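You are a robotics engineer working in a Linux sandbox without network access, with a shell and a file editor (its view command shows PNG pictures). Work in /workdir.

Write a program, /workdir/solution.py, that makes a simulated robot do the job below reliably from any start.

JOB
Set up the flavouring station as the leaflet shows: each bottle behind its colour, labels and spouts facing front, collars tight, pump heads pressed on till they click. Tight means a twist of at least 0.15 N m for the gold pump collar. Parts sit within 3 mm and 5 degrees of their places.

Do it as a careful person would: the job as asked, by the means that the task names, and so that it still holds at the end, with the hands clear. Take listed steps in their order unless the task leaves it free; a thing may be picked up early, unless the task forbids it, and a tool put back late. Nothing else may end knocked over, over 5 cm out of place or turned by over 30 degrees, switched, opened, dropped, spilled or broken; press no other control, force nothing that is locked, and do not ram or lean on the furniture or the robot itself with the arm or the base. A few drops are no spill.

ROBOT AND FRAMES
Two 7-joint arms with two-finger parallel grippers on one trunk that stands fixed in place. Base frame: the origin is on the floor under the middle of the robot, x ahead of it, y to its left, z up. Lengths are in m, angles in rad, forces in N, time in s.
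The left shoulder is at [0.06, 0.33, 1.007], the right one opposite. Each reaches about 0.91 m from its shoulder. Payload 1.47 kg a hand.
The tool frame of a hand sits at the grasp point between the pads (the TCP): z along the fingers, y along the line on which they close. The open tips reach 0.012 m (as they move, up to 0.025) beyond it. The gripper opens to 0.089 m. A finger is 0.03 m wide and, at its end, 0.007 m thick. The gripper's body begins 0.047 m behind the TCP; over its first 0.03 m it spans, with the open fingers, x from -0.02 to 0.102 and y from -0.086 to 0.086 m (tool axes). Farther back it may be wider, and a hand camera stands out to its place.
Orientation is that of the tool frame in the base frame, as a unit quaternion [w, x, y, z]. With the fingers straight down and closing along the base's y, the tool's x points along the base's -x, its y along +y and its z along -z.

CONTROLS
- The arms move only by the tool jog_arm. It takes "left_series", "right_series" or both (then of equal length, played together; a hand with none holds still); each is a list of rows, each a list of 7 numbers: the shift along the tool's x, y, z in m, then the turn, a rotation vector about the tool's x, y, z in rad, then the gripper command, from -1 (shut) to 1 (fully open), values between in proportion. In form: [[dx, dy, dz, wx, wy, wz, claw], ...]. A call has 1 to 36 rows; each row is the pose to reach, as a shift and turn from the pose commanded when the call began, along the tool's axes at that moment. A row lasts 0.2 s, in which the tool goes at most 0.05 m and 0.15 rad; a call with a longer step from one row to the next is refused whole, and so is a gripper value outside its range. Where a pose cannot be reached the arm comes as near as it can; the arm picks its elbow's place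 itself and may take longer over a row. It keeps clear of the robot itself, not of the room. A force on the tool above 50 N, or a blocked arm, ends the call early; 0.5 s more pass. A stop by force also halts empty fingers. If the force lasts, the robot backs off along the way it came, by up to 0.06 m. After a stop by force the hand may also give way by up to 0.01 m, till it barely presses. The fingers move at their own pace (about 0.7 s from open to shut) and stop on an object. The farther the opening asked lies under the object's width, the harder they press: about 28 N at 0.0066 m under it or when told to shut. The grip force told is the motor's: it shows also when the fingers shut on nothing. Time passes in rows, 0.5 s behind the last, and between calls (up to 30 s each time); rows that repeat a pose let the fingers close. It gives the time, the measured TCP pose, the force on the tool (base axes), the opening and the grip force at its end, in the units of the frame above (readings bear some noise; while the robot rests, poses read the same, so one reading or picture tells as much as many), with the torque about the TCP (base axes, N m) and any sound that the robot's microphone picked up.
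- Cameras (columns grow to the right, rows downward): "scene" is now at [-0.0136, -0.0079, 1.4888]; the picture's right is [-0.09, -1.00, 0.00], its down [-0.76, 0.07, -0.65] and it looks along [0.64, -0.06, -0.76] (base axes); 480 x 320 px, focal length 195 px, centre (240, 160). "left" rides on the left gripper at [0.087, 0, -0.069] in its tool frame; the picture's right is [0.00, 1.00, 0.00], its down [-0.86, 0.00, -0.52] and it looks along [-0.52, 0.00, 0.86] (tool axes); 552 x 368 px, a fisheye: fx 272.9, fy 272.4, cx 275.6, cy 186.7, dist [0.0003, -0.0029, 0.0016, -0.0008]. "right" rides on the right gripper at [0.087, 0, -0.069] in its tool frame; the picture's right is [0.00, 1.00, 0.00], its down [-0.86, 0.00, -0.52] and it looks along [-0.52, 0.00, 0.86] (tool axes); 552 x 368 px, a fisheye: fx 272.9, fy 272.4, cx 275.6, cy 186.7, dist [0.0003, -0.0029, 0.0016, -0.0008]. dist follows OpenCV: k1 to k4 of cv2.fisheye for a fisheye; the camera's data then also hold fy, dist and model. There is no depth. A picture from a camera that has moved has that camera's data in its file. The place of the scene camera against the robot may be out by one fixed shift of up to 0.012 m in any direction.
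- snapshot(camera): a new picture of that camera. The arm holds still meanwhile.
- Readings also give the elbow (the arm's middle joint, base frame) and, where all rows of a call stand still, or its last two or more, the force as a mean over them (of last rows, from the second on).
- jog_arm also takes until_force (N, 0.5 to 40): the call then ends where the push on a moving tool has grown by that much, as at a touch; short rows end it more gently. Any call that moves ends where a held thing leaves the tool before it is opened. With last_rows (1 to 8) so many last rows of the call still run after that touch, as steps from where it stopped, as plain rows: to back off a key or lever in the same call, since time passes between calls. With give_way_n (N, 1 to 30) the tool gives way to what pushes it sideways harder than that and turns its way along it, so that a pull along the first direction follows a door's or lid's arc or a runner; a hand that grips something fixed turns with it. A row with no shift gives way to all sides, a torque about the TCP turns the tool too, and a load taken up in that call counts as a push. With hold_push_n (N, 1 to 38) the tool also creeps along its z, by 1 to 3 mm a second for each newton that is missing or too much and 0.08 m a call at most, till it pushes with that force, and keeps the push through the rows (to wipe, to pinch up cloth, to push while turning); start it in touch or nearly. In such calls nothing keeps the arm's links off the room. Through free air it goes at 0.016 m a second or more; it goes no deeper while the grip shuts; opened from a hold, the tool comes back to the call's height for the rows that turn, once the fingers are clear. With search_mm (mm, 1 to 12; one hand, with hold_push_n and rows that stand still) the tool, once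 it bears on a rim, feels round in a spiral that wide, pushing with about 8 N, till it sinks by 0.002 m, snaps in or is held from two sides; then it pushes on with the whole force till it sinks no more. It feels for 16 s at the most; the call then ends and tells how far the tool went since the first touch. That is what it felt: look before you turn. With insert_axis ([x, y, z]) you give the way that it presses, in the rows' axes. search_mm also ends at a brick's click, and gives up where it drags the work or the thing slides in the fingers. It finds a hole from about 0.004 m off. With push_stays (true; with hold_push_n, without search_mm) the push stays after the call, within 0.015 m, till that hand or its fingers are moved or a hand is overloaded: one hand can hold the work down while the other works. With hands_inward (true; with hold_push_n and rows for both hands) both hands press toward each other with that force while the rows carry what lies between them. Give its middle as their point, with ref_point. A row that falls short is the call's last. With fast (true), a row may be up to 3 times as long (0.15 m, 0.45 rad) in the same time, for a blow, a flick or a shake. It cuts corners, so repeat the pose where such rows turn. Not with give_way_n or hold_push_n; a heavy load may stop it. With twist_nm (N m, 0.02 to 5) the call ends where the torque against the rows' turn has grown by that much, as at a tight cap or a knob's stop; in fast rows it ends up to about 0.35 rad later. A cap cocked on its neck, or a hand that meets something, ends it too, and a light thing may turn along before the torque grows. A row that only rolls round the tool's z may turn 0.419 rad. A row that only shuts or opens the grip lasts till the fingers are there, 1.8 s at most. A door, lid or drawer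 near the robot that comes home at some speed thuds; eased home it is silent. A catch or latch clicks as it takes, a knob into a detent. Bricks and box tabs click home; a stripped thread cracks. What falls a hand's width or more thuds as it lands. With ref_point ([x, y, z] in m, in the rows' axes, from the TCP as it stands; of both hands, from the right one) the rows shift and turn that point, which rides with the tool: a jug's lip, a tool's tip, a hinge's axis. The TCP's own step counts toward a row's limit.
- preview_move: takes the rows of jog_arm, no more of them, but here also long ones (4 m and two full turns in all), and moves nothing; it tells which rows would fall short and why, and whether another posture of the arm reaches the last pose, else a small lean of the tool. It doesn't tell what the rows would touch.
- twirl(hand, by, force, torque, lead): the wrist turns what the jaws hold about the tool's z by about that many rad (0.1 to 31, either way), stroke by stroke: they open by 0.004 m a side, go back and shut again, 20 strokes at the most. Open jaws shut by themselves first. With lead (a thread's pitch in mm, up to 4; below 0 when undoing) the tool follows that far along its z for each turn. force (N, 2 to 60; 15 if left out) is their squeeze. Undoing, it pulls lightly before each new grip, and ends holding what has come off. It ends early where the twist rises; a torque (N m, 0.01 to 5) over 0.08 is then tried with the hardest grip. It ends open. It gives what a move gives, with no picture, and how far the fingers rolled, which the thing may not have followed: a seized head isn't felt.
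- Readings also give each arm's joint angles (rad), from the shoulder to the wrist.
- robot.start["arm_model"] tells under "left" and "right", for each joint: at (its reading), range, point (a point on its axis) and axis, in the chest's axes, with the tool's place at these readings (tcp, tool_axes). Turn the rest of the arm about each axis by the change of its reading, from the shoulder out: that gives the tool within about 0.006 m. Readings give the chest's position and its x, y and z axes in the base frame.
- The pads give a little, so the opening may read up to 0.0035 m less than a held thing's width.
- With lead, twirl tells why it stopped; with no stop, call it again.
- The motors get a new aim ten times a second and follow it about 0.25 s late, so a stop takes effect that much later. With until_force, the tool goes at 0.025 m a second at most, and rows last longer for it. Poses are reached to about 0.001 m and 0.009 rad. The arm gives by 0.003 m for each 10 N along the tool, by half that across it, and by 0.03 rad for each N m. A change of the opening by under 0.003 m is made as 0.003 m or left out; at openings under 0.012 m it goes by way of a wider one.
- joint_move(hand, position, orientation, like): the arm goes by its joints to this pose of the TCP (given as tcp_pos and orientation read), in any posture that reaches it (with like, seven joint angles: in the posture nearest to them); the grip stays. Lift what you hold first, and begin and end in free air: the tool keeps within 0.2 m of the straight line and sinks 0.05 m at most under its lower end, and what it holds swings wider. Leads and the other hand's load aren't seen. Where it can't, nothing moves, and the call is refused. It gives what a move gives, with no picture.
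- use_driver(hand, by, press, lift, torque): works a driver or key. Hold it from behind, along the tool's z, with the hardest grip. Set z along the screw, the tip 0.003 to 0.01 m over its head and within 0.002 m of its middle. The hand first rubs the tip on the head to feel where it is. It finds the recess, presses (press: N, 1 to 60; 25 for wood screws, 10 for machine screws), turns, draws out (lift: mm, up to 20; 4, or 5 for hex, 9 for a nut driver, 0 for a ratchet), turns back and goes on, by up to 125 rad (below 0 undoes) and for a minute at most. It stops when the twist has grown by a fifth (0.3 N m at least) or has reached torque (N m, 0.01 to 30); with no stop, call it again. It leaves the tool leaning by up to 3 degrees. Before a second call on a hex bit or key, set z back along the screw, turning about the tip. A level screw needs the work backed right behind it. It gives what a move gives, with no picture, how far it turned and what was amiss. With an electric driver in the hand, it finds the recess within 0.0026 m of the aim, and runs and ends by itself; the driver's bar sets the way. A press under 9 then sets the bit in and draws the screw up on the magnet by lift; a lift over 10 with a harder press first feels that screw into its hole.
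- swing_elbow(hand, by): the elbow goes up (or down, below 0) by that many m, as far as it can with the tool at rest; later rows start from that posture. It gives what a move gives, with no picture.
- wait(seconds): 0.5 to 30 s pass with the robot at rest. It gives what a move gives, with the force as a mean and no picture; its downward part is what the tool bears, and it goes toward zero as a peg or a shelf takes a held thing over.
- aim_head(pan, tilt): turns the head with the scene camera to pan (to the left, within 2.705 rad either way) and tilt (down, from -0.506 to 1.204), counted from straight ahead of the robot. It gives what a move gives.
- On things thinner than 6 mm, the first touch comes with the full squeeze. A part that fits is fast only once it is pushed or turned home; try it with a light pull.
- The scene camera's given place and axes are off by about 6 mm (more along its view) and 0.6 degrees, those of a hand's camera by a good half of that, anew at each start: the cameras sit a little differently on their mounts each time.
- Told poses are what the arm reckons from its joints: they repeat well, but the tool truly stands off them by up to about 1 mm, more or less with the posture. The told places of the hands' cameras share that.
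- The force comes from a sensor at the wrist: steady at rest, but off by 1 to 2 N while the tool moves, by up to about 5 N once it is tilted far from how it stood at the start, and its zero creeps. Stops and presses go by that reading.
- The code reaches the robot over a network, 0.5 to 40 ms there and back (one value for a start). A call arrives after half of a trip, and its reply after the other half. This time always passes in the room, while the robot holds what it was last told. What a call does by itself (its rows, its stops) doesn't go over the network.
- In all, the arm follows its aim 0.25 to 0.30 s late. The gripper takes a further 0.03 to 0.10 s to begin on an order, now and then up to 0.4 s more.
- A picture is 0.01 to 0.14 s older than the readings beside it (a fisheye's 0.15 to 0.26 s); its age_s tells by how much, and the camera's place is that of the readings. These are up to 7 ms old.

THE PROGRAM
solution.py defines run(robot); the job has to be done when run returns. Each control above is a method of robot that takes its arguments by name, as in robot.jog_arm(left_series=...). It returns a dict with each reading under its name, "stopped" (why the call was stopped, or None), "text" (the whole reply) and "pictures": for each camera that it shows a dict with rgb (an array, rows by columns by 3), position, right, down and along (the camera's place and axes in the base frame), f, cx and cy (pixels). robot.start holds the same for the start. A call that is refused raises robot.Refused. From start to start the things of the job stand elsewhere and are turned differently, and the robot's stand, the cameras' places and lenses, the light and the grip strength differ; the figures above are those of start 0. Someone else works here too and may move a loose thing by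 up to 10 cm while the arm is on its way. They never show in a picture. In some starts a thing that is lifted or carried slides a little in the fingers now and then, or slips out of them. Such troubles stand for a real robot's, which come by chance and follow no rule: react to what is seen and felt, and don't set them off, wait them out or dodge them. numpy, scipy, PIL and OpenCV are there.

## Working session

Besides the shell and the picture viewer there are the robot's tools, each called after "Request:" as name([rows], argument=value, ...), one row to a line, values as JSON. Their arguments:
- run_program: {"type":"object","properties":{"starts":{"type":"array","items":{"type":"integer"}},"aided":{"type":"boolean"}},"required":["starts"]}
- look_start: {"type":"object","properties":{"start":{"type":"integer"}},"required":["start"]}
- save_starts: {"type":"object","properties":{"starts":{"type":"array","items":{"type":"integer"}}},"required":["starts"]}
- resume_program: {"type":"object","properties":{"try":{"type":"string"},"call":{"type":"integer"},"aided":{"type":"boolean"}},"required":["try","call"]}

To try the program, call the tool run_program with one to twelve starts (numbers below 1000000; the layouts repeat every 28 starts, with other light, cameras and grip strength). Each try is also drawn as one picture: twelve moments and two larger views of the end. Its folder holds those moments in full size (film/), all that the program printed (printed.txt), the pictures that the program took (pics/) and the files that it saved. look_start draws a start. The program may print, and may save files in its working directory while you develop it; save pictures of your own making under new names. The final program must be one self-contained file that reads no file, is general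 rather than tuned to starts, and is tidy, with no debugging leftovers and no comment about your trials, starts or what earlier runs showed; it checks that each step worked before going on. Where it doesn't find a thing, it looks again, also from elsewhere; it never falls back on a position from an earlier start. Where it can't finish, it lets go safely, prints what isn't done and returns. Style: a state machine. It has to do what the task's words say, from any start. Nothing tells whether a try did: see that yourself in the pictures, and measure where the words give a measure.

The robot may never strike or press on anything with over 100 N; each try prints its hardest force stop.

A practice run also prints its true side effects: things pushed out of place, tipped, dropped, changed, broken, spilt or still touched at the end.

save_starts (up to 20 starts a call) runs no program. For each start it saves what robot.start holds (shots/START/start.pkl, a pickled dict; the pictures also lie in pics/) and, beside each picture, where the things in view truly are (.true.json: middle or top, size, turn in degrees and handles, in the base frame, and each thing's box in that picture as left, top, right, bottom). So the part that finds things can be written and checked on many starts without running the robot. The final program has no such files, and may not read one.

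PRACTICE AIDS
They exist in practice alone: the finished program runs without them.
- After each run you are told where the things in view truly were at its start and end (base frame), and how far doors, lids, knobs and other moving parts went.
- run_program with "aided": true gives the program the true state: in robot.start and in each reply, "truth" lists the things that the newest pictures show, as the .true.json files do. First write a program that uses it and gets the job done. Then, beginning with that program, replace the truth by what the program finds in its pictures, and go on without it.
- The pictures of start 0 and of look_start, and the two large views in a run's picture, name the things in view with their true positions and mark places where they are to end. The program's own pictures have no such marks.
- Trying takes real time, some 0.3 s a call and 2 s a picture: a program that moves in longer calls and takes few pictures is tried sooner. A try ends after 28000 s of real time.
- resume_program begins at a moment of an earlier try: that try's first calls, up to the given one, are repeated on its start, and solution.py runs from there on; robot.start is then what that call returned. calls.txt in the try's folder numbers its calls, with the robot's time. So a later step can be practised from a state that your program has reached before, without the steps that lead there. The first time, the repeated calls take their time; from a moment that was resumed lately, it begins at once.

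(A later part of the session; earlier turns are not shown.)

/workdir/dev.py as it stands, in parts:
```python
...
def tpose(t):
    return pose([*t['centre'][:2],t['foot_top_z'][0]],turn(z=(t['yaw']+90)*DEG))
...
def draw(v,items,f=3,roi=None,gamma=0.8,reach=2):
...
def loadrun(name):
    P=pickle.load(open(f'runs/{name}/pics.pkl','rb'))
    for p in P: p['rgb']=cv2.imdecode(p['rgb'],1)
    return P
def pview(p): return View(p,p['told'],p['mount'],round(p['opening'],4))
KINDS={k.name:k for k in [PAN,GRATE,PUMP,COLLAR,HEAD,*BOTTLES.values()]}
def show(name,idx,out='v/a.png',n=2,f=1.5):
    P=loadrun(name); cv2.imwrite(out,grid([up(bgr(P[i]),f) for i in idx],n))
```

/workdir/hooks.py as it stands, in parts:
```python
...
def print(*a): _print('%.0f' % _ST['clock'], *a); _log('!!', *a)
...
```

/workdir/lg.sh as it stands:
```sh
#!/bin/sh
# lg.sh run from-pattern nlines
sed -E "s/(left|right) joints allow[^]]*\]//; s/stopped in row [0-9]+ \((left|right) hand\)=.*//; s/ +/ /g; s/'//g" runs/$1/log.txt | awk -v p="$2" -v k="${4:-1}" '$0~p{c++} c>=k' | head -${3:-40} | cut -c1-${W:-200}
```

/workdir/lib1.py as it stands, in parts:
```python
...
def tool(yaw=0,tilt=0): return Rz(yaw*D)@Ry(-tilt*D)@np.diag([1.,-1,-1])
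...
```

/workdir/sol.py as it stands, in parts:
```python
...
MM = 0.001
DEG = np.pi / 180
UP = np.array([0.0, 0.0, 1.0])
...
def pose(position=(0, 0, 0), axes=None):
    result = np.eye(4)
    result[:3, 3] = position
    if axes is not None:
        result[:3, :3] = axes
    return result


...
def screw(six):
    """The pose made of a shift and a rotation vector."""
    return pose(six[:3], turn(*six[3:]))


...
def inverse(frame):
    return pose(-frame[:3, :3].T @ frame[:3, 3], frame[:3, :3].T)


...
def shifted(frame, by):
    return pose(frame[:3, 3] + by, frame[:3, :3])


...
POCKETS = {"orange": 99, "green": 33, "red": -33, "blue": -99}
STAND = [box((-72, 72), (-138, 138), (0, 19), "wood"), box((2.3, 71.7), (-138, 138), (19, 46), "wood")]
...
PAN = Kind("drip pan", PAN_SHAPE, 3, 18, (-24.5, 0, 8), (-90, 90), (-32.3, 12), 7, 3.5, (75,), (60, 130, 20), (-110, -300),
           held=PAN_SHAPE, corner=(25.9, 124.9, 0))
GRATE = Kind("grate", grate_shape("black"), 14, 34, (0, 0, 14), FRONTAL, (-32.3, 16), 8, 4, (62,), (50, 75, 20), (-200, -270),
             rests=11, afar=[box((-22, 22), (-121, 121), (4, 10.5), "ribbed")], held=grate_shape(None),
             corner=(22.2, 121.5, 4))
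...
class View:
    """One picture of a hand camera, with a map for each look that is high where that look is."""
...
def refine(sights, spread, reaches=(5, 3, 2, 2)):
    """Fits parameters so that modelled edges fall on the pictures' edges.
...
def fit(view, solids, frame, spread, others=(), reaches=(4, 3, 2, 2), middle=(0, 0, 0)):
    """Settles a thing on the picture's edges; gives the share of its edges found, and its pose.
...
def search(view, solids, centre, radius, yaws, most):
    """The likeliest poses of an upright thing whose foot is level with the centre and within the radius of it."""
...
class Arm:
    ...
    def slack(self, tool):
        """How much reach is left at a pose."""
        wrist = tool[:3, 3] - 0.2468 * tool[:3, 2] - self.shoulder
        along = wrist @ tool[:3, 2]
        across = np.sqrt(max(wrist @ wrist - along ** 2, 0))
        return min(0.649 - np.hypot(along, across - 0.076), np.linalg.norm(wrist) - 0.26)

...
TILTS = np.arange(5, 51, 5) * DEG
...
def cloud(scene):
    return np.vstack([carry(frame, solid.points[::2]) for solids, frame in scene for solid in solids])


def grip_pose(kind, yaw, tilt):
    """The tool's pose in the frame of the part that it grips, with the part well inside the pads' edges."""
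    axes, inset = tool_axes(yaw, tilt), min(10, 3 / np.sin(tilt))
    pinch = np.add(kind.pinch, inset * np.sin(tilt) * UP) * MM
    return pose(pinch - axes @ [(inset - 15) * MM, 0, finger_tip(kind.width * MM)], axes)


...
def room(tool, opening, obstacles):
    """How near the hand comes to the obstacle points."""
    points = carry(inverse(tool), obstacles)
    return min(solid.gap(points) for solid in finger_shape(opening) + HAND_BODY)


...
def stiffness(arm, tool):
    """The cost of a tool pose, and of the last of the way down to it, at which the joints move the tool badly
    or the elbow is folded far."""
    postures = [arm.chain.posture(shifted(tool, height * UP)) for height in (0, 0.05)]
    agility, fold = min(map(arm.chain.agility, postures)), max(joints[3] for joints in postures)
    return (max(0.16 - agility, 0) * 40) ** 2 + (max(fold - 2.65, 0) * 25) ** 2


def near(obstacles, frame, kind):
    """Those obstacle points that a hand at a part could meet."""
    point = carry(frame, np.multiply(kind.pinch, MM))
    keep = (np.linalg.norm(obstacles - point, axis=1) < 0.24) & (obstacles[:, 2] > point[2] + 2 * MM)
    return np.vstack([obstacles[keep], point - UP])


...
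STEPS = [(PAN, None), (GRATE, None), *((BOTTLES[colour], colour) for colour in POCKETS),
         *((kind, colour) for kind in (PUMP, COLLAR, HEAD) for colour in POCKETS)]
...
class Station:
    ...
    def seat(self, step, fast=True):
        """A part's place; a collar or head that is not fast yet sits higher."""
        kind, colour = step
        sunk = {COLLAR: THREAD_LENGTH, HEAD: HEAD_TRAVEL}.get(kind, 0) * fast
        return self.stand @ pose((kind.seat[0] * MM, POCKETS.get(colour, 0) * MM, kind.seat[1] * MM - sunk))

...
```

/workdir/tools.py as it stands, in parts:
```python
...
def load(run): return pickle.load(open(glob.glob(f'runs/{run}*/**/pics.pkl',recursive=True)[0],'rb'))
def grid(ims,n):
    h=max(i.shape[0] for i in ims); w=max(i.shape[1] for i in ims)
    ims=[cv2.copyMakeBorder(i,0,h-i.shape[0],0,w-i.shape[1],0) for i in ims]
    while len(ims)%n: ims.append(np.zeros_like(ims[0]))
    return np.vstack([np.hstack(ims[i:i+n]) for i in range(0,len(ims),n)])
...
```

```bash
cd /workdir && python3 -c "
from dev import *
show('015_start12',[37,38,40,41],n=2,f=1.3)
"; n=$(grep -n "held thing left" runs/015_start12/log.txt | head -1 | cut -d: -f1); awk -v n=$n 'NR<n && NR>n-130' runs/015_start12/log.txt | grep -E "^  #|^[A-Z]" | sed -E 's/ J \[[^]]*\].*//; s/ +/ /g' | cut -c1-130 | awk '/GRASP/{c++} c>=1' | head -36
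```

```text
GRASP ('red bottle', 'red')
 #287 388.3 jog_ l n=3 [707.7 376.4 914.4] F [-0.2 -0.2 -0.2] T 0.01 -0.05 0.02 op 47.5
 #288 390.2 jog_ l n=7 {'until_force': 6} [707.9 376.6 889.8] F [ 0. 0. -0.1] T 0.01 -0.01 0.01 op 47.5
 #289 391.4 jog_ l n=2 [707.9 376.6 890. ] F [-0.1 0. -0.1] T -0.01 -0.04 0.02 op 27.7
 #290 393.0 jog_ l n=5 [707.2 376.1 915.5] F [-0.1 -0.2 -1.9] T 0.03 -0.02 0.02 op 27.7
 #291 pic 37
BRING ('red bottle', 'red')
 #292 394.9 join l n=0 [ 708. 375.3 1000.3] F [-0.1 -0.1 -1.7] T 0.02 -0.03 0.01 op 27.7
 #293 395.9 join l n=0 [ 647.3 376.1 1001. ] F [-0.5 0.1 -1.5] T -0.01 -0.04 0.01 op 27.7
 #294 397.3 join l n=0 [ 647.7 223.4 1000.6] F [-0.1 -0.1 -1.7] T 0.03 -0.02 0.01 op 27.4
 #295 398.4 join l n=0 [ 648.2 72. 1000.6] F [-0.3 0.2 -2. ] T -0.01 -0.07 0.01 op 27.4
 #296 399.6 join l n=0 [ 713.8 71.5 1001.1] F [-0.4 -0.1 -2.1] T 0.01 -0.05 0.01 op 26.3
 #297 400.5 join l n=0 [714.8 71.1 946.4] F [ 0.1 -0.1 -1.9] T 0.04 -0.01 0.01 op 26.3
 #298 pic 38
INSERT ('red bottle', 'red')
 #299 403.2 jog_ l n=10 [773.2 71.7 935.2] F [ 0. -0.1 -1.9] T 0.02 -0.01 0.02 op 26.3
 #300 404.2 jog_ l n=2 [774.6 71.9 935.6] F [-0.2 -0.2 -1.8] T 0.04 -0.04 0.03 op 26.3
 #301 405.3 jog_ l n=2 [773.4 72. 936.2] F [-0.2 -0.2 -2. ] T 0.03 -0.03 0.03 op 26.3
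 #302 406.8 jog_ l n=11 {'until_force': 3.5} [774.3 71.9 932.2] F [ 0.2 0.2 -0.2] T -0.01 -0.06 0.03 op 26.3
 #303 409.5 jog_ l n=7 [772.9 73.7 935.4] F [-0.1 -0.1 -1.9] T 0.03 -0.02 0.02 op 26.3
 #304 410.5 jog_ l n=2 [772.9 73.7 935.4] F [-0.1 -0.1 -1.8] T 0.03 -0.02 0.02 op 26.3
 #305 411.5 jog_ l n=2 [772.9 73.7 935.4] F [-0.1 0. -2. ] T 0.01 -0.03 0.01 op 26.3
 #306 412.7 jog_ l n=10 {'until_force': 3.5} [773.7 73.9 932.2] F [ 0.1 -0.1 -1.7] T 0.03 -0.03 0.02 op 26.3
 #307 414.6 jog_ l n=7 [773.9 70.7 935. ] F [-0.2 0. -1.9] T 0.01 -0.05 0.02 op 26.3
 #308 415.6 jog_ l n=2 [772.9 70.8 935.4] F [-0.1 -0.2 -1.9] T 0.03 -0.04 0.03 op 26.3
 #309 416.9 jog_ l n=10 {'until_force': 3.5} [773. 70.5 932.6] F [ 0. -0.1 -1.3] T 0.01 -0.02 0.01 op 25.9
 #310 418.9 jog_ l n=7 [775.2 71.6 935.1] F [-0.2 -0.1 -1.9] T 0.02 -0.04 0.02 op 25.9
 #311 420.2 jog_ l n=10 {'until_force': 3.5} [775.8 72.3 931.9] F [ 0. -0.3 -0.1] T 0.03 -0.10 0.03 op 25.9
 #312 422.2 jog_ l n=7 [771.4 72.1 935. ] F [-0.1 -0.1 -2. ] T 0.03 -0.03 0.01 op 25.9
 #313 423.2 jog_ l n=2 [772.5 72. 934.6] F [ 0. 0. -1.9] T 0.01 -0.01 0.01 op 25.9
 #314 424.5 jog_ l n=10 {'until_force': 3.5} [771.9 71.8 932.4] F [ 0.6 0.1 -0.3] T 0.08 -0.08 0.00 op 25.9
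 #315 426.5 jog_ l n=7 [774.8 72.9 935. ] F [-0.1 -0.1 -1.9] T 0.03 -0.02 0.01 op 25.9
 #316 427.4 jog_ l n=2 [774.9 72.9 935.5] F [ 0. -0.1 -1.8] T 0.01 -0.02 0.02 op 25.9
 #317 428.8 jog_ l n=10 {'until_force': 3.5} [774.5 73.1 932.1] F [ 0.3 -0.3 0.1] T 0.04 -0.01 0.02 op 25.9
 #318 430.8 jog_ l n=7 [773.3 70.8 934.6] F [-0.1 -0.1 -1.8] T 0.02 -0.02 0.02 op 25.9
 #319 431.7 jog_ l n=2 [772.7 71.7 934.9] F [-0.1 -0.1 -2. ] T 0.02 -0.03 0.01 op 25.9
```

View /workdir/v/a.png

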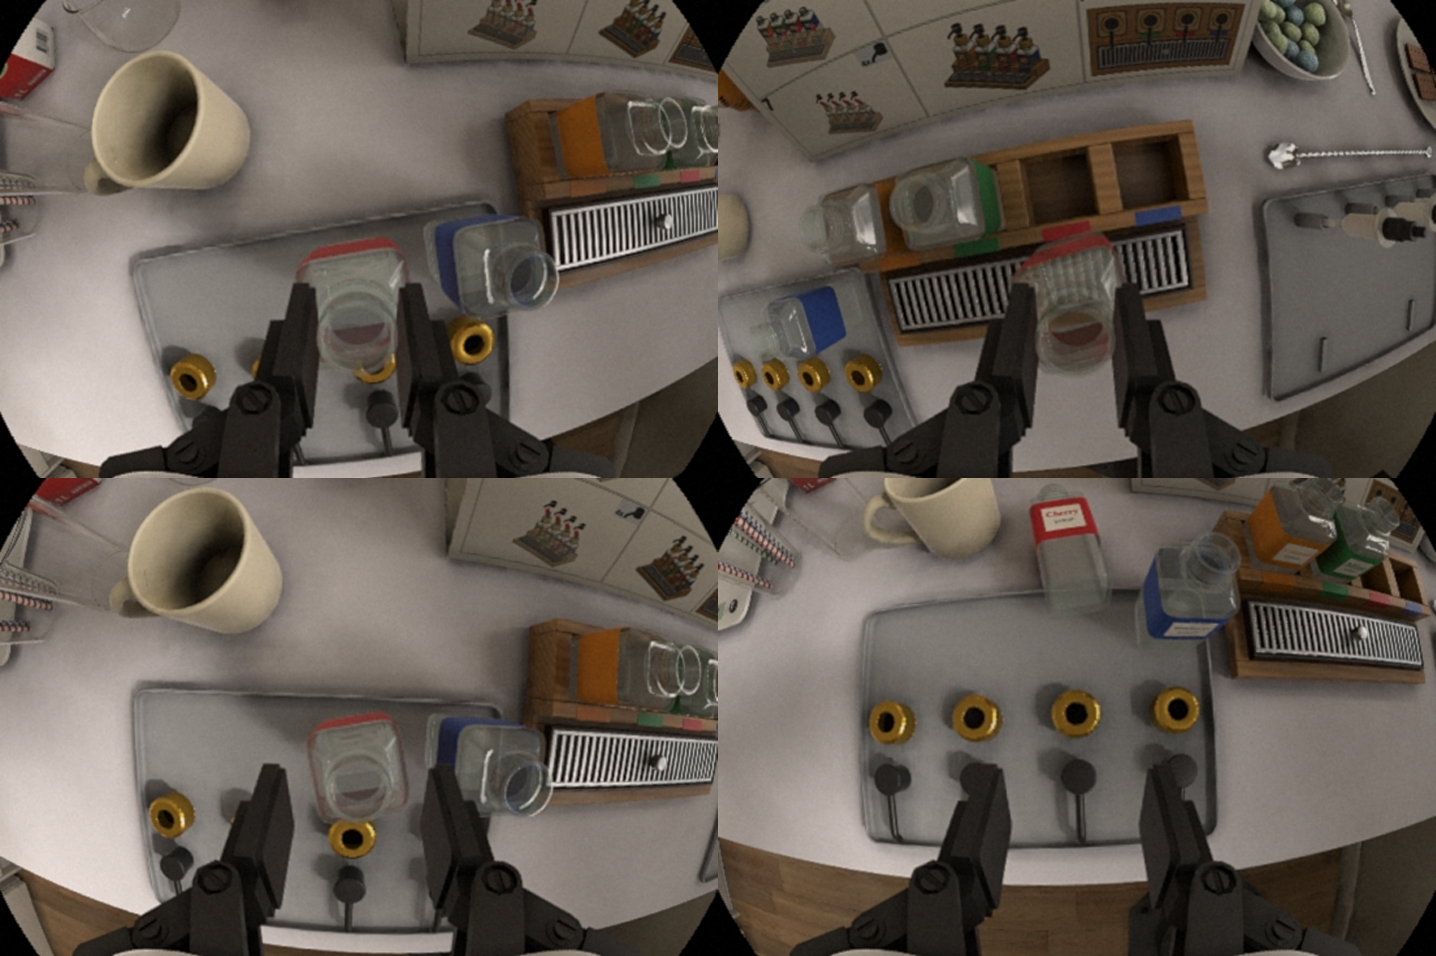

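```bash
cd /workdir && f() { sed -E 's/ J \[[^]]*\]//; s/ +/ /g; s/stops so far.*//' | cut -c1-150; }; W=250 ./lg.sh 015_start29 'TUCK' 42 2 | grep -v " join " | f; echo ======; W=250 ./lg.sh 015_start53 'BRING' 50 1 | grep -v " join " | f | head -34
```

```text
TUCK (grate, None)
 #100 149.4 jog_ r n=9 [611.6 52.3 823.3] F [-0.3 0. -0.7] T 0.00 -0.05 0.00 op 14.1 
 #101 150.4 jog_ r n=2 [611. 52. 822.6] F [-0.2 0. -1.1] T 0.01 -0.03 -0.01 op 14.1 
 #102 151.4 jog_ r n=2 [611. 52. 823.1] F [-0.3 0.1 -0.9] T -0.01 -0.04 0.00 op 14.1 
 #103 155.0 jog_ r n=15 {until_force: 10} [610.5 54.4 813.3] F [0.6 0.9 1.7] T -0.10 0.00 0.00 op 14.1 
 #104 159.0 jog_ r n=17 {until_force: 10} [608.3 53.3 808.9] F [ 0.1 0. -1.1] T 0.01 0.00 0.00 op 14.1 
 #105 161.1 jog_ r n=6 {until_force: 4} [608.9 53.9 805.5] F [-0.1 0.1 0.4] T 0.00 -0.04 -0.02 op 14.1 stopped in row 
 height 0.4
RELEASE (grate, None)
 #106 162.5 jog_ r n=2 [607.7 53.7 805.5] F [0.1 0.2 0.2] T -0.03 0.03 -0.01 op 34.0 
 #107 164.1 jog_ r n=5 [608.4 54. 855.6] F [ 0. 0.4 -0.2] T -0.05 0.02 -0.02 op 34.0 
VERIFY (grate, None)
 #112 170.2 jog_ r n=2 [487.8 29.3 898.5] F [0. 0.5 0.2] T -0.06 0.00 -0.04 op 88.4 
 #113 pic 20
 share 0.89
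 stand [ 0.3 -0.8 -0.2] dyaw 0.1 tilt 0.0/0
 share 0.53
!! verify: the grate does not sit in its place
RECOVER (grate, None)
 #114 171.3 jog_ r n=2 [487.8 29.4 898.5] F [-0.2 0.4 0.2] T -0.04 -0.03 -0.04 op 88.4 
 #115 172.9 jog_ r n=5 [488.1 29.5 948.9] F [-0.3 0.2 -0.2] T 0.00 -0.06 -0.04 op 88.4 
CHOOSE (grate, None)
LOCATE (grate, None)
 #125 189.0 jog_ l n=2 [556.3 65.5 890.3] F [0.4 0.2 0.1] T -0.03 0.05 0.00 op 34.4 
 #126 pic 21
 share 0.50
 share 0.44
 share 0.50
 share 0.51
======
BRING (drip pan, None)
 #66 pic 13
 share 0.92
 stand [ 1.3 -0.5 0.2] dyaw -0.1 tilt 0.0/0
 hold0 [ 0.3 1.7 -0. ] dyaw 0.1 tilt 0.1/0
 share 1.00
 hold [0.3 1.8 0.9] dyaw 0.1 tilt 0.1/0
 target [0. 0. 0.] 
TUCK (drip pan, None)
 #67 98.6 jog_ r n=10 [587.3 1.3 817.4] F [-0.5 -0.3 -1.1] T 0.08 -0.04 -0.02 op 2.8 
 #68 102.4 jog_ r n=15 {until_force: 10} [587.1 3. 807.3] F [0.1 0. 0.4] T -0.16 -0.07 0.02 op 3.1 
 #69 106.3 jog_ r n=17 {until_force: 10} [584.6 2.9 801.1] F [-2.7 0.8 0.7] T -0.14 0.03 0.01 op 2.8 
 #70 107.5 jog_ r n=6 {until_force: 4} [584.6 2.6 800.6] F [-0.7 -0.3 -0.7] T -0.01 0.05 -0.02 op 2.8 stopped in row 
 height 3.3
RELEASE (drip pan, None)
 #71 108.7 jog_ r n=2 [584.9 2.5 800.7] F [-0.1 -0.2 -0.3] T 0.06 -0.01 -0.01 op 17.9 
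 #72 110.2 jog_ r n=5 [584.9 2.1 850.7] F [ 0.4 -0.4 -0.1] T 0.08 0.06 0.03 op 17.9 
VERIFY (drip pan, None)
 #77 116.8 jog_ r n=2 [490.9 -14.4 897.1] F [-0.1 -0.2 -0.3] T 0.05 -0.03 0.01 op 88.8 
 #78 pic 14
 share 0.93
 stand [ 1.4 -0.3 0.2] dyaw -0.1 tilt 0.0/0
 share 0.87
 placed drip pan [ 0.1 1.7 -2.9] dyaw -0.1 tilt 0.0/1 seen [-1.5 -2.2 2.8] [-0.2 -0.3 -0.1]
CHOOSE (grate, None)
 #82 122.4 jog_ r n=2 [ 451.7 -262.3 986.8] F [-0.3 -0.2 -0.3] T 0.04 -0.07 0.01 op 88.8 
 #83 pic 15
 cpu choose 4.8
LOCATE (grate, None)
!! locate: it found no way there; nothing moved
RECOVER (grate, None)
 #89 136.4 jog_ r n=2 [ 393.3 -413.6 950.3] F [-0.3 -0.5 -0.3] T 0.06 -0.05 0.04 op 88.8 
 #90 137.9 jog_ r n=5 [ 393.1 -413.7 1000.4] F [-0.3 -0.1 -0.3] T 0.04 -0.04 0.00 op 88.8 
CHOOSE (grate, None)
```

```bash
cd /workdir && python3 -c "
from dev import *
for r,n in (('015_start29',26),('015_start53',22)):
  P=loadrun(r)
  for i,p in enumerate(P[:n]):
    if i>8: print(r,i,p['tag'],p['cam'],[(t['name'][-5:],t['centre'],t['yaw'],t['tilt']) for t in p['truth'] if t['name'][-4:] in (' pan','rate','tand')])
"
```

```text
015_start29 9 choose right [('stand', [0.64, 0.055, 0.773], -90.0, 0), ('p pan', [0.54, -0.262, 0.762], -88.0, 0), ('grate', [0.462, -0.265, 0.773], -88.0, 0)]
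015_start29 10 locate right [('stand', [0.64, 0.055, 0.773], -90.0, 0), ('p pan', [0.54, -0.262, 0.762], -88.0, 0), ('grate', [0.462, -0.265, 0.773], -88.0, 0)]
015_start29 11 close_in right [('stand', [0.64, 0.055, 0.773], -90.0, 0), ('p pan', [0.54, -0.262, 0.762], -88.0, 0), ('grate', [0.462, -0.265, 0.773], -88.0, 0)]
015_start29 12  right [('stand', [0.64, 0.055, 0.773], -90.0, 0), ('p pan', [0.54, -0.263, 0.787], -88.0, 0), ('grate', [0.462, -0.265, 0.773], -88.0, 0)]
015_start29 13 bring right [('stand', [0.64, 0.055, 0.773], -90.0, 0), ('p pan', [0.532, 0.053, 0.797], -90.0, 0), ('grate', [0.462, -0.265, 0.773], -88.0, 0)]
015_start29 14 verify right [('stand', [0.64, 0.055, 0.773], -90.0, 0), ('p pan', [0.608, 0.054, 0.77], -90.0, 0), ('grate', [0.462, -0.265, 0.773], -88.0, 0)]
015_start29 15 choose right [('stand', [0.64, 0.055, 0.773], -90.0, 0), ('p pan', [0.608, 0.054, 0.77], -90.0, 0), ('grate', [0.462, -0.265, 0.773], -88.0, 0)]
015_start29 16 locate right [('stand', [0.64, 0.055, 0.773], -90.0, 0), ('p pan', [0.608, 0.054, 0.77], -90.0, 0), ('grate', [0.462, -0.265, 0.773], -88.0, 0)]
015_start29 17 close_in right [('stand', [0.64, 0.055, 0.773], -90.0, 0), ('p pan', [0.608, 0.054, 0.77], -90.0, 0), ('grate', [0.462, -0.265, 0.773], -88.0, 0)]
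015_start29 18  right [('stand', [0.64, 0.055, 0.773], -90.0, 0), ('p pan', [0.608, 0.054, 0.77], -90.0, 0), ('grate', [0.463, -0.265, 0.799], -88.0, 0)]
015_start29 19 bring right [('stand', [0.64, 0.055, 0.773], -90.0, 0), ('p pan', [0.608, 0.054, 0.77], -90.0, 0), ('grate', [0.548, 0.054, 0.808], -90.0, 0)]
015_start29 20 verify right [('stand', [0.64, 0.055, 0.773], -90.0, 0), ('p pan', [0.608, 0.054, 0.77], -90.0, 0), ('grate', [0.608, 0.053, 0.778], -90.0, 0)]
015_start29 21 locate left [('stand', [0.64, 0.055, 0.773], -90.0, 0), ('p pan', [0.608, 0.054, 0.77], -90.0, 0), ('grate', [0.608, 0.053, 0.778], -90.0, 0)]
015_start29 22 locate left [('stand', [0.64, 0.055, 0.773], -90.0, 0), ('p pan', [0.608, 0.054, 0.77], -90.0, 0), ('grate', [0.608, 0.053, 0.778], -90.0, 0)]
015_start29 23 close_in left [('stand', [0.64, 0.055, 0.773], -90.0, 0), ('p pan', [0.608, 0.054, 0.77], -90.0, 0), ('grate', [0.608, 0.053, 0.778], -90.0, 0)]
015_start29 24  left [('stand', [0.64, 0.052, 0.773], -89.0, 0), ('p pan', [0.607, 0.05, 0.77], -89.0, 0), ('grate', [0.606, 0.044, 0.803], -90.0, 3)]
015_start29 25 bring left [('stand', [0.64, 0.052, 0.773], -89.0, 0), ('p pan', [0.607, 0.05, 0.77], -89.0, 0), ('grate', [0.544, 0.055, 0.808], -89.0, 3)]
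015_start53 9 choose right [('stand', [0.64, 0.005, 0.773], -90.0, 0), ('p pan', [0.555, -0.3, 0.762], -90.0, 0), ('grate', [0.437, -0.363, 0.769], -82.0, 17)]
015_start53 10 locate right [('stand', [0.64, 0.005, 0.773], -90.0, 0), ('p pan', [0.555, -0.3, 0.762], -90.0, 0), ('grate', [0.437, -0.363, 0.769], -82.0, 17)]
015_start53 11 close_in right [('stand', [0.64, 0.005, 0.773], -90.0, 0), ('p pan', [0.555, -0.3, 0.762], -90.0, 0), ('grate', [0.437, -0.363, 0.769], -82.0, 17)]
015_start53 12  right [('stand', [0.64, 0.005, 0.773], -90.0, 0), ('p pan', [0.555, -0.3, 0.788], -90.0, 0), ('grate', [0.437, -0.363, 0.769], -82.0, 17)]
015_start53 13 bring right [('stand', [0.64, 0.005, 0.773], -90.0, 0), ('p pan', [0.533, 0.003, 0.797], -90.0, 0), ('grate', [0.437, -0.363, 0.769], -82.0, 17)]
015_start53 14 verify right [('stand', [0.64, 0.005, 0.773], -90.0, 0), ('p pan', [0.609, 0.003, 0.773], -90.0, 1), ('grate', [0.437, -0.363, 0.769], -82.0, 17)]
015_start53 15 choose right [('stand', [0.64, 0.005, 0.773], -90.0, 0), ('p pan', [0.609, 0.003, 0.773], -90.0, 1), ('grate', [0.437, -0.363, 0.769], -82.0, 17)]
015_start53 16 locate left [('stand', [0.64, 0.005, 0.773], -90.0, 0), ('p pan', [0.609, 0.003, 0.773], -90.0, 1), ('grate', [0.437, -0.363, 0.769], -82.0, 17)]
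```

```bash
cd /workdir && cat > t13.py <<'E'
from dev import *
ims=[]
for r,i in (('015_start29',20),('015_start0',20),('015_start53',14),('015_start53',15)):
    P=loadrun(r); p=P[i]; v=pview(p)
    nm='grate' if i!=14 else 'pan'
    t=[t for t in p['truth'] if nm in t['name']][0]; print(p['tag'],t)
    F=tpose(t); K=GRATE if nm=='grate' else PAN
    ims.append(cv2.resize(draw(v,[(K.solids,inverse(v.camera)@F,[])],3,roi=(100,70,450,260)),None,fx=1,fy=1))
cv2.imwrite('v/a.png',grid(ims,2))
E
python3 t13.py; W=250 ./lg.sh 015_start7 'TUCK' 8 2 | cut -c1-190;  W=250 ./lg.sh 015_start53 'LOCATE' 3 2 | cut -c1-190; grep -A12 "#83 pic" runs/015_start53/log.txt | cut -c1-200
```

```text
verify {'name': 'steel drip grate', 'centre': [0.608, 0.053, 0.778], 'size': [0.242, 0.044, 0.025], 'yaw': -90.0, 'tilt': 0, 'foot_top_z': [0.766, 0.791]}
verify {'name': 'steel drip grate', 'centre': [0.61, -0.093, 0.778], 'size': [0.242, 0.044, 0.025], 'yaw': -90.0, 'tilt': 0, 'foot_top_z': [0.766, 0.791]}
verify {'name': 'black drip pan', 'centre': [0.609, 0.003, 0.773], 'size': [0.25, 0.052, 0.016], 'yaw': -90.0, 'tilt': 1, 'foot_top_z': [0.762, 0.784]}
choose {'name': 'steel drip grate', 'centre': [0.437, -0.363, 0.769], 'size': [0.242, 0.044, 0.025], 'yaw': -82.0, 'tilt': 17, 'foot_top_z': [0.75, 0.788]}
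TUCK (drip pan, None)
 #122 169.4 jog_ r n=10 [676.4 12.2 827.9] F [-0.1 -0.4 -0.6] T 0.06 0.02 -0.01 op 2.9 J [ 0.5 1.3 0.1 0.4 0. 1.5 -1.1] right hand out of reach, approached as far as the arm can=row 6 (row 6
 #123 170.2 jog_ r n=3 [676.5 12.1 826.3] F [ 0.2 -0.3 -0.6] T 0.03 0.04 -0.01 op 2.9 J [ 0.5 1.3 0.1 0.5 0. 1.5 -1.1] right hand out of reach, approached as far as the arm can=row 1 (row 1:
 #124 171.0 jog_ r n=2 [677.1 12.2 825.9] F [ 0.1 -0.4 -0.5] T 0.06 0.03 -0.01 op 2.9 J [ 0.5 1.3 0.1 0.4 0. 1.5 -1.1] right hand out of reach, approached as far as the arm can=row 1 (row 1:
!! tuck: the right hand does not reach its goal
RECOVER (drip pan, None)
 #125 172.3 jog_ r n=3 [675.3 11.1 840.5] F [ 0.3 -0.2 -0.6] T 0.03 0.07 0.00 op 2.9 J [ 0.4 1.2 0.1 0.5 0. 1.5 -1.1] stops so far=1, the hardest at 61 N
 #126 173.4 join r n=0 [656.8 1. 944.7] F [-0.4 -0.3 -0.8] T 0.06 -0.02 -0.01 op 2.9 J [ 0.5 1.1 0.1 0.4 0. 1.7 -1.1] stops so far=1, the hardest at 61 N
LOCATE (grate, None)
 #84 130.4 join r n=0 [ 436.8 -300.7 977.3] F [ 0.1 -0.3 -0.5] T 0.06 -0.01 0.02 op 88.8 J [ 0.2 -0.7 -0.2 2.8 0.1 0.5 -0.4] 
 #85 131.7 join r n=0 [ 421.9 -338.2 968.7] F [-0.4 -0.7 -0.1] T 0.09 -0.03 0.05 op 88.8 J [ 0.3 -0.8 -0.5 2.9 0.2 0.4 -0.9] 
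  #83 pic 15
  cpu choose 4.8
LOCATE ('grate', None)
  #84 130.4 join r n=0  [ 436.8 -300.7  977.3] F [ 0.1 -0.3 -0.5] T 0.06 -0.01 0.02 op 88.8 J [ 0.2 -0.7 -0.2  2.8  0.1  0.5 -0.4]  
  #85 131.7 join r n=0  [ 421.9 -338.2  968.7] F [-0.4 -0.7 -0.1] T 0.09 -0.03 0.05 op 88.8 J [ 0.3 -0.8 -0.5  2.9  0.2  0.4 -0.9]  
  #86 133.0 join r n=0  [ 407.9 -376.1  959.5] F [ 0.  -0.3 -0.2] T 0.05 -0.01 0.03 op 88.8 J [ 0.3 -0.9 -0.9  2.9  0.3  0.5 -1.5]  
  #87 134.3 join r n=0  [ 392.7 -413.7  950.3] F [-0.2 -0.4 -0.1] T 0.05 -0.01 0.03 op 88.8 J [ 0.4 -1.  -1.2  2.8  0.4  0.7 -2. ]  
  #88 135.4 join r n=0  [ 393.3 -413.6  950.4] F [-0.1 -0.1 -0.3] T 0.04 -0.03 0.03 op 88.8 J [ 0.3 -1.1 -1.1  3.   0.2  0.4 -1.7]  
!! locate: it found no way there; nothing moved
RECOVER ('grate', None)
  #89 136.4 jog_ r n=2  [ 393.3 -413.6  950.3] F [-0.3 -0.5 -0.3] T 0.06 -0.05 0.04 op 88.8 J [ 0.3 -1.1 -1.1  3.   0.2  0.4 -1.7]   right joints allow a turn about the tool's z of=[5.411, -2.269]
  #90 137.9 jog_ r n=5  [ 393.1 -413.7 1000.4] F [-0.3 -0.1 -0.3] T 0.04 -0.04 0.00 op 88.8 J [ 0.2 -1.2 -1.   3.   0.3  0.5 -1.5]   right joints allow a turn about the tool's z of=[5.236, -2.443]
CHOOSE ('grate', None)
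```

View /workdir/v/a.png

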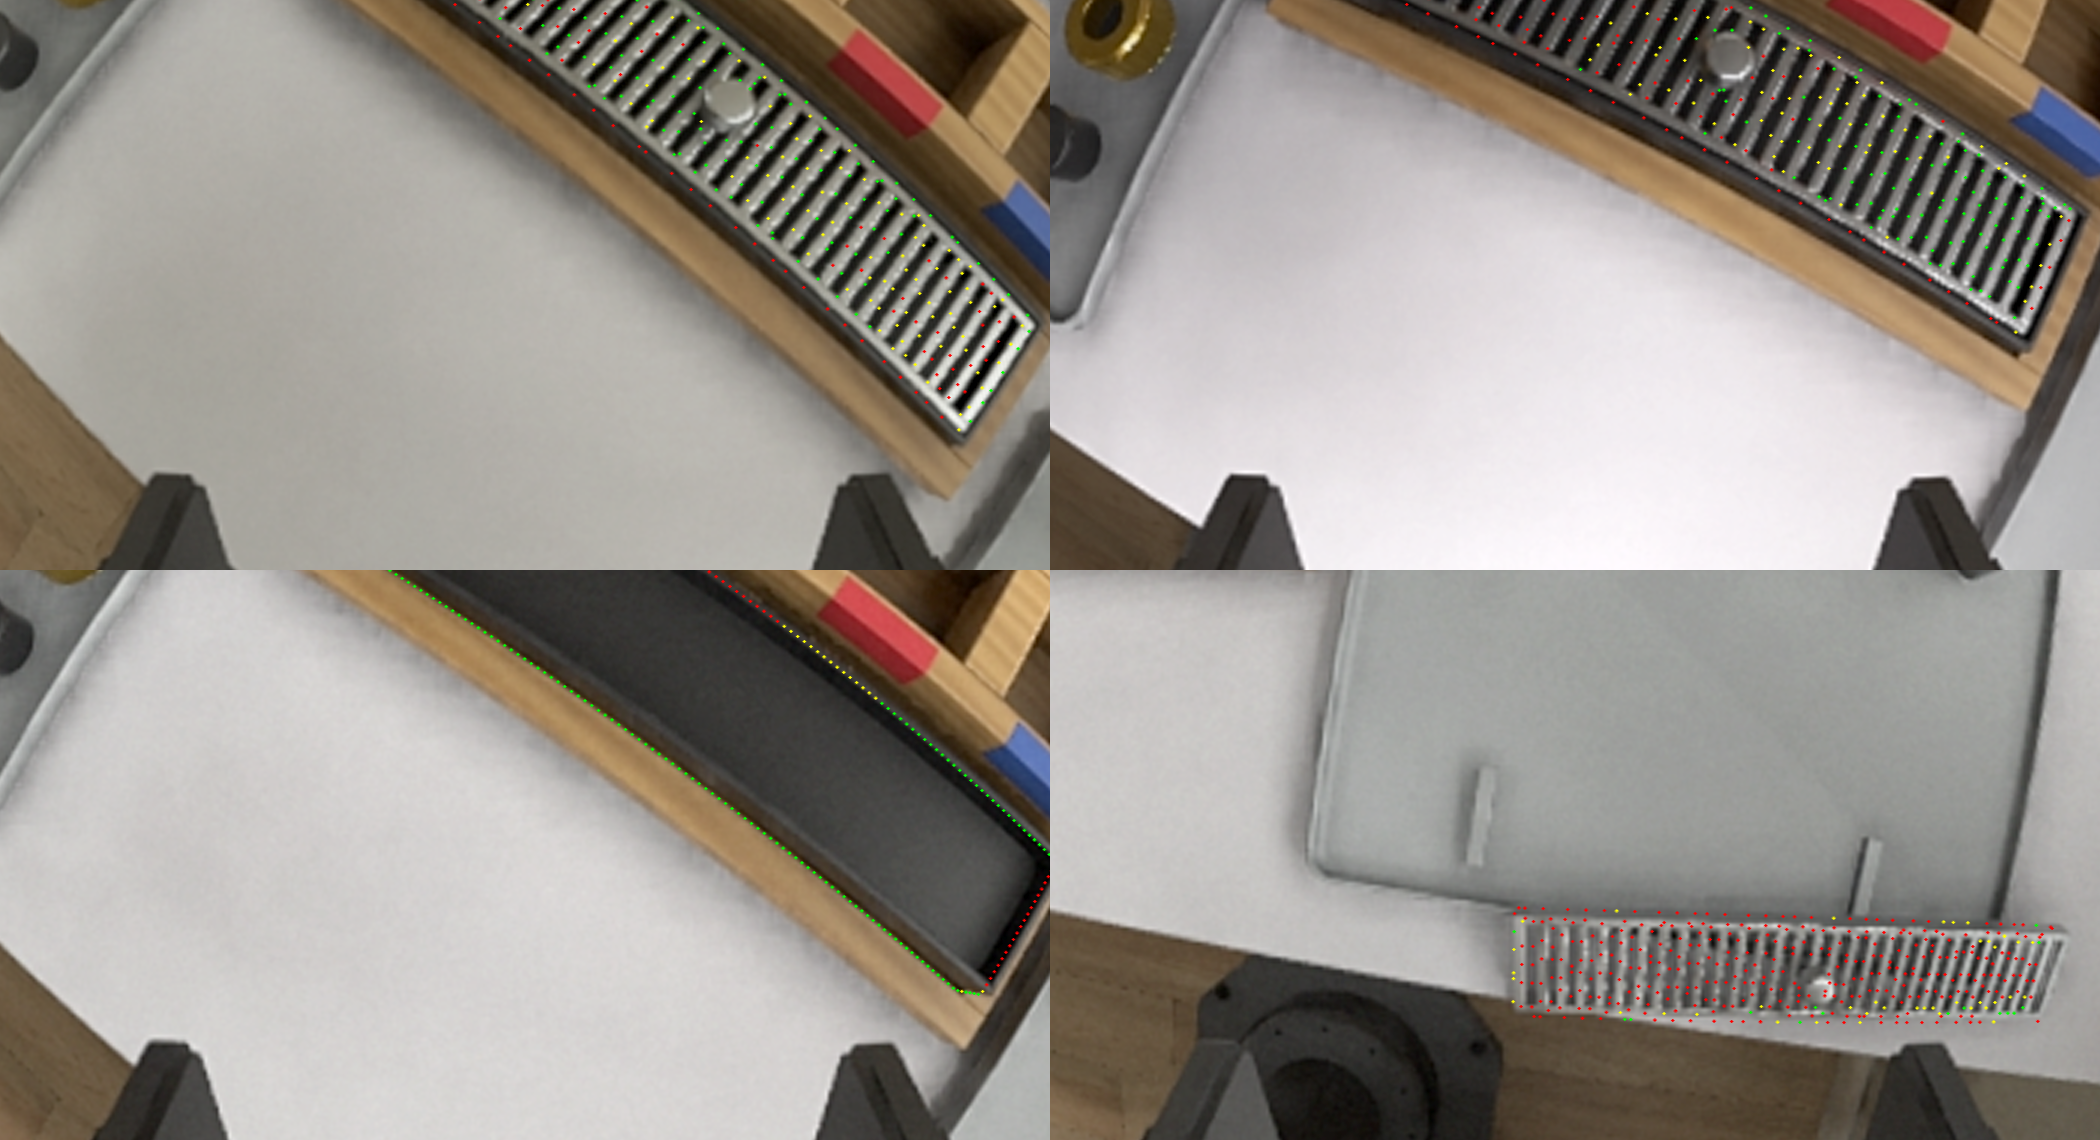

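```bash
cd /workdir && cat > t14.py <<'E'
from dev import *
import types
P=loadrun('015_start7'); p=P[13]
st=pickle.load(open('shots/7/start.pkl','rb')); R=types.SimpleNamespace(start=st)
arms=[Arm(R,n) for n in('left','right')]
print([(n,f[:3,3].round(3)) for n,f in p['loose']])
sc=[(STAND,p['stand'])]+[(KINDS[n].solids,f) for n,f in p['loose'] if n!='drip pan']
ob=cloud(sc); fr=p['part'][1]; seat=p['stand']@pose((-.0323,0,.012)); arm=arms[1]
for t in TILTS:
    g=grip_pose(PAN,90*DEG,t)
    print(round(t/DEG),[(round(arm.slack(e@g)*1e3),round(arm.slack(shifted(e@g,.08*UP))*1e3),round(room(e@g,.018,near(ob,e,PAN))*1e3),round(stiffness(arm,e@g))) for e in (fr,seat)])
E
python3 t14.py
cat > t15.py <<'E'
# true mounts from all stand pictures before the stand is touched, against the calibrated ones
from dev import *
for s in (0,3,7,12,29,43,47,53):
    P=loadrun('015_start%d'%s); t=[t for p in P[:8] for t in p['truth'] if 'stand' in t['name']][0]; T=tpose(t); T[2,3]=.75
    for cam in('left','right'):
        Q=[p for p in P if p['cam']==cam and any('stand' in u['name'] and u['centre']==t['centre'] for u in p['truth'] or []) and len(p['done'])<=6]
        M=[p for p in P if p['cam']==cam][-1]
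        if len(M['done'])==0 and M['tag']=='calibrate': M=dict(M,mount=M['told'])
        S_=[]
        for p in Q:
            v=View(p,M['told'],M['mount'],round(p['opening'],4))
            oth=[(STEPS[d][0].solids,T@pose((STEPS[d][0].seat[0]*MM,POCKETS.get(STEPS[d][1],0)*MM,STEPS[d][0].seat[1]*MM))) for d in p['done']]+[(KINDS[n].solids,f if p['in_hand'] is None or n!=p['part'][0] else v.tool@p['in_hand']) for n,f in p['loose']]
            sh,F=fit(v,STAND,T,(3,3,.01,.01,.01,1),oth)
            if sh>.7: S_.append((v,oth))
        sights=[(v,STAND,(lambda x,v=v,k=k:inverse(v.camera@screw(x[:6]))@shifted(T@screw([x[6],x[7],0,0,0,x[8]]),x[9+3*k:12+3*k])),[(a,inverse(v.camera)@f) for a,f in oth]) for k,(v,oth) in enumerate(S_)]
        x,sh=refine(sights,[3*MM]*3+[.5*DEG]*3+[.3*MM,.3*MM,.2*DEG]+[.4*MM]*3*len(S_),(3,2,2))
        print(s,cam,len(S_),'cam shift',x[:3]*1e3,'turn',x[3:6]/DEG,'stand',x[6:8]*1e3)
E
python3 t15.py
```

```text
[('pump', array([ 0.72, -0.26,  0.76])), ('pump', array([ 0.72, -0.19,  0.76])), ('pump', array([ 0.72, -0.33,  0.76])), ('pump', array([ 0.72, -0.4 ,  0.76])), ('orange bottle', array([0.71, 0.42, 0.76])), ('green bottle', array([0.71, 0.35, 0.76])), ('red bottle', array([0.71, 0.27, 0.76])), ('blue bottle', array([0.71, 0.2 , 0.76])), ('drip pan', array([ 0.69, -0.3 ,  0.76]))]
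5 [(123, 113, -5, 0), (24, 15, 31, 0)]
10 [(123, 114, -5, 0), (34, 26, 29, 0)]
15 [(123, 113, -5, 0), (44, 36, 27, 0)]
20 [(121, 113, -5, 0), (52, 45, 25, 0)]
25 [(119, 112, -5, 0), (59, 53, 23, 0)]
30 [(117, 110, -5, 0), (66, 61, 21, 0)]
35 [(113, 108, -5, 0), (72, 68, 19, 0)]
40 [(108, 105, -4, 0), (76, 75, 18, 0)]
45 [(103, 102, -4, 0), (80, 80, 16, 0)]
50 [(98, 99, -4, 0), (82, 85, 14, 0)]
0 left 31 cam shift [-0.48 -4.49  0.24] turn [-0.9   0.02  0.08] stand [ 0.55 -0.06]
0 right 24 cam shift [ 2.03 -2.09  0.11] turn [-0.14 -0.22  0.06] stand [ 1.88 -0.38]
3 left 34 cam shift [ 0.37 -2.95  0.3 ] turn [-0.49  0.01  0.02] stand [ 0.95 -0.96]
3 right 13 cam shift [-0.35 -1.24 -0.66] turn [-0.13  0.04 -0.2 ] stand [ 1.12 -0.29]
7 left 5 cam shift [ 5.23  3.55 -0.31] turn [ 0.17 -0.4   0.03] stand [0.29 0.26]
7 right 4 cam shift [ 1.94 -0.85  0.65] turn [-0.17 -0.07  0.09] stand [0.38 0.08]
12 left 40 cam shift [ 0.17 -2.79  0.11] turn [-0.32 -0.2  -0.07] stand [ 1.51 -0.66]
12 right 20 cam shift [ 0.78 -2.58  0.5 ] turn [-0.29  0.06 -0.07] stand [2.13 0.34]
29 left 8 cam shift [ 0.78 -1.74 -0.25] turn [-0.23 -0.18 -0.11] stand [ 0.58 -0.15]
29 right 10 cam shift [-0.15  0.12  0.11] turn [ 0.09  0.05 -0.08] stand [0.11 0.08]
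43 left 23 cam shift [ 0.83 -3.21  0.59] turn [-0.68 -0.15 -0.13] stand [ 0.66 -0.09]
43 right 24 cam shift [ 0.18 -1.47 -0.41] turn [-0.16  0.02 -0.17] stand [1.37 0.08]
47 left 27 cam shift [ 0.66 -1.67  0.48] turn [-0.27 -0.27  0.07] stand [ 0.79 -0.75]
47 right 17 cam shift [ 0.48 -1.92  0.74] turn [-0.24 -0.11  0.04] stand [1.71 0.19]
53 left 6 cam shift [-0.11 -0.26  0.79] turn [-0.05 -0.04 -0.11] stand [ 0.19 -0.01]
53 right 8 cam shift [ 0.58 -0.63  0.25] turn [-0.04 -0.05 -0.05] stand [0.88 0.19]
```

```bash
cd /workdir && cat > an1.py <<'E'
import re,sys,glob,numpy as np
np.set_printoptions(precision=1,suppress=True,linewidth=200)
def vec(l): return np.array(re.search(r'\[([^\]]*)\]',l).group(1).split(),float)
D={}
for f in sum((sorted(glob.glob('runs/%s_*/log.txt'%a)) for a in sys.argv[1:]),[]):
    st=None
    for l in open(f):
        m=re.match(r"([A-Z_]+) \('([a-z ]+)'",l)
        if m: st=m.group(1); kind=m.group(2).split()[-1]; continue
        if '[' not in l: continue
        w=l.split()[0]
        if w=='part': arm=l.split()[-5]
        if w in('part','stand','hold0','hold','seen','lifted','target','placed') and st:
            v=vec(l)
            if w=='target':
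                if l.count('[')<2: continue
                v=vec(l[l.index(']')+1:])
            if np.abs(v).max()<8: D.setdefault((kind,st,w),[]).append(v)
for k,v in D.items():
    print('%-28s n=%2d'%(' '.join(k),len(v)),'med',np.median(v,0),'sd',np.std(v,0))
E
python3 an1.py 015; grep "  part" runs/015_start7/log.txt
```

```text
pan CALIBRATE stand          n= 8 med [ 0.5 -0.1  0.2] sd [0.5 0.5 0.5]
pan LOCATE part              n=13 med [-0.2  1.6  0.2] sd [0.2 1.1 1.1]
pan CLOSE_IN seen            n=11 med [-0.2 -1.4  0.3] sd [1.1 1.2 0.9]
pan GRASP lifted             n=11 med [-0.3  1.6  0.2] sd [0.3 1.4 1.2]
pan BRING stand              n=11 med [ 1.  -0.5  0.3] sd [0.6 1.  0.7]
pan BRING hold0              n=11 med [0.2 1.7 0.9] sd [0.5 1.4 1.6]
pan BRING hold               n=11 med [0.2 1.6 0.7] sd [0.5 2.1 0.9]
pan VERIFY stand             n= 7 med [ 1.6 -0.7  0.2] sd [0.7 0.5 0.2]
pan VERIFY placed            n= 7 med [ 0.3  0.3 -0.3] sd [0.4 1.2 1. ]
grate LOCATE part            n= 8 med [-0.3 -0.6  0.4] sd [0.4 0.6 0.7]
grate CLOSE_IN seen          n= 8 med [-1.5 -0.3  0.6] sd [1.4 0.6 0.6]
grate GRASP lifted           n= 8 med [-0.6 -0.5 -0.2] sd [1.2 0.4 0.9]
grate BRING stand            n= 8 med [ 0.2 -0.2 -0.2] sd [0.5 0.9 0.2]
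grate BRING hold0            n= 8 med [-0.5 -0.8  0.2] sd [1.5 0.3 0.9]
grate BRING hold             n= 8 med [-0.8 -0.9  1.4] sd [1.1 0.8 1. ]
grate VERIFY stand           n= 8 med [ 1.4 -0.7 -0.2] sd [0.9 0.5 0.2]
grate VERIFY placed          n= 6 med [-0.3 -2.   2.4] sd [1.1 0.7 0.3]
bottle LOCATE part           n=39 med [-0.8  0.2  0.1] sd [0.4 0.6 0.4]
bottle CLOSE_IN seen         n=25 med [1.  0.2 0.1] sd [0.4 0.7 0.1]
bottle GRASP lifted          n=24 med [-0.8  0.2 -0.1] sd [0.5 0.6 0.5]
bottle BRING stand           n=24 med [0.2 0.2 0. ] sd [0.6 0.5 0.3]
bottle BRING hold            n=24 med [-0.7  0.5  0. ] sd [0.5 0.7 0.5]
bottle VERIFY stand          n=19 med [0.  0.5 0.2] sd [0.8 1.  0.3]
bottle VERIFY placed         n=19 med [0.  0.5 0.1] sd [0.9 1.1 0.3]
pump LOCATE part             n=12 med [-0.4 -0.4  0.1] sd [0.7 0.5 0.3]
pump CLOSE_IN seen           n=12 med [ 0.1 -0.1  0. ] sd [0.6 0.3 0.2]
pump GRASP lifted            n=12 med [-0.5 -0.2  0.1] sd [0.9 0.7 0.5]
pump BRING stand             n=16 med [0.2 1.4 0.2] sd [1.4 2.  0.2]
pump BRING hold              n=16 med [ 0.1 -0.5 -0.1] sd [0.8 0.7 0.5]
pump VERIFY stand            n=12 med [-0.4 -0.5  0.2] sd [0.7 0.8 0.2]
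pump VERIFY placed           n=12 med [-0.7 -0.4  0.1] sd [0.6 1.1 0.2]
collar LOCATE part           n=24 med [-0.2  0.1  0.8] sd [0.5 0.7 0.4]
collar CLOSE_IN seen         n=24 med [0.6 0.5 0.2] sd [0.7 0.7 0.3]
collar GRASP lifted          n=12 med [-0.6  0.2  0.2] sd [0.5 0.5 0.4]
collar BRING stand           n=12 med [ 0.8 -1.9  0.2] sd [1.  1.3 0.2]
collar BRING hold            n=12 med [-0.2  0.6  0.2] sd [0.5 0.7 0.4]
collar VERIFY stand          n=12 med [-0.4 -0.3  0.2] sd [0.7 0.6 0.2]
collar VERIFY placed         n=12 med [-0.4 -0.6  0.6] sd [0.7 0.5 0.2]
head LOCATE part             n= 4 med [-0.9  0.2  0.2] sd [0.1 0.2 0.2]
head CLOSE_IN seen           n=12 med [0.2 0.3 0.1] sd [0.5 0.6 0.3]
head GRASP lifted            n= 4 med [-0.6  0.3 -0.1] sd [0.2 0.6 0.3]
head BRING stand             n=13 med [ 0.5 -0.4  0.2] sd [0.8 1.5 0.2]
head BRING hold              n= 3 med [-0.4  0.6  0.2] sd [0.3 0.5 0.3]
head VERIFY stand            n=12 med [0.4 0.8 0.2] sd [0.9 0.6 0.2]
head VERIFY placed           n= 4 med [ 0.5  1.6 -0.9] sd [1.4 0.2 0.2]
head BRING target            n= 4 med [0.  0.  7.7] sd [0.5 0.7 0. ]
  part drip pan [-0.1  1.6  1.5] dyaw 0.1 tilt 0.0/0 right tilt 20 yaw 90
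  part drip pan [0.3 4.5 1.9] dyaw -0.4 tilt 0.0/0 right tilt 40 yaw 90
  part drip pan [-0.4  4.   1.7] dyaw -0.1 tilt 0.0/0 right tilt 40 yaw 90
  part drip pan [-0.  2.  2.] dyaw -0.1 tilt 0.0/0 right tilt 5 yaw 90
  part drip pan [-0.6  1.9  2.3] dyaw -0.3 tilt 0.0/0 right tilt 5 yaw 90
  part drip pan [-0.1  1.3  2.7] dyaw -0.1 tilt 0.0/0 right tilt 5 yaw 90
```

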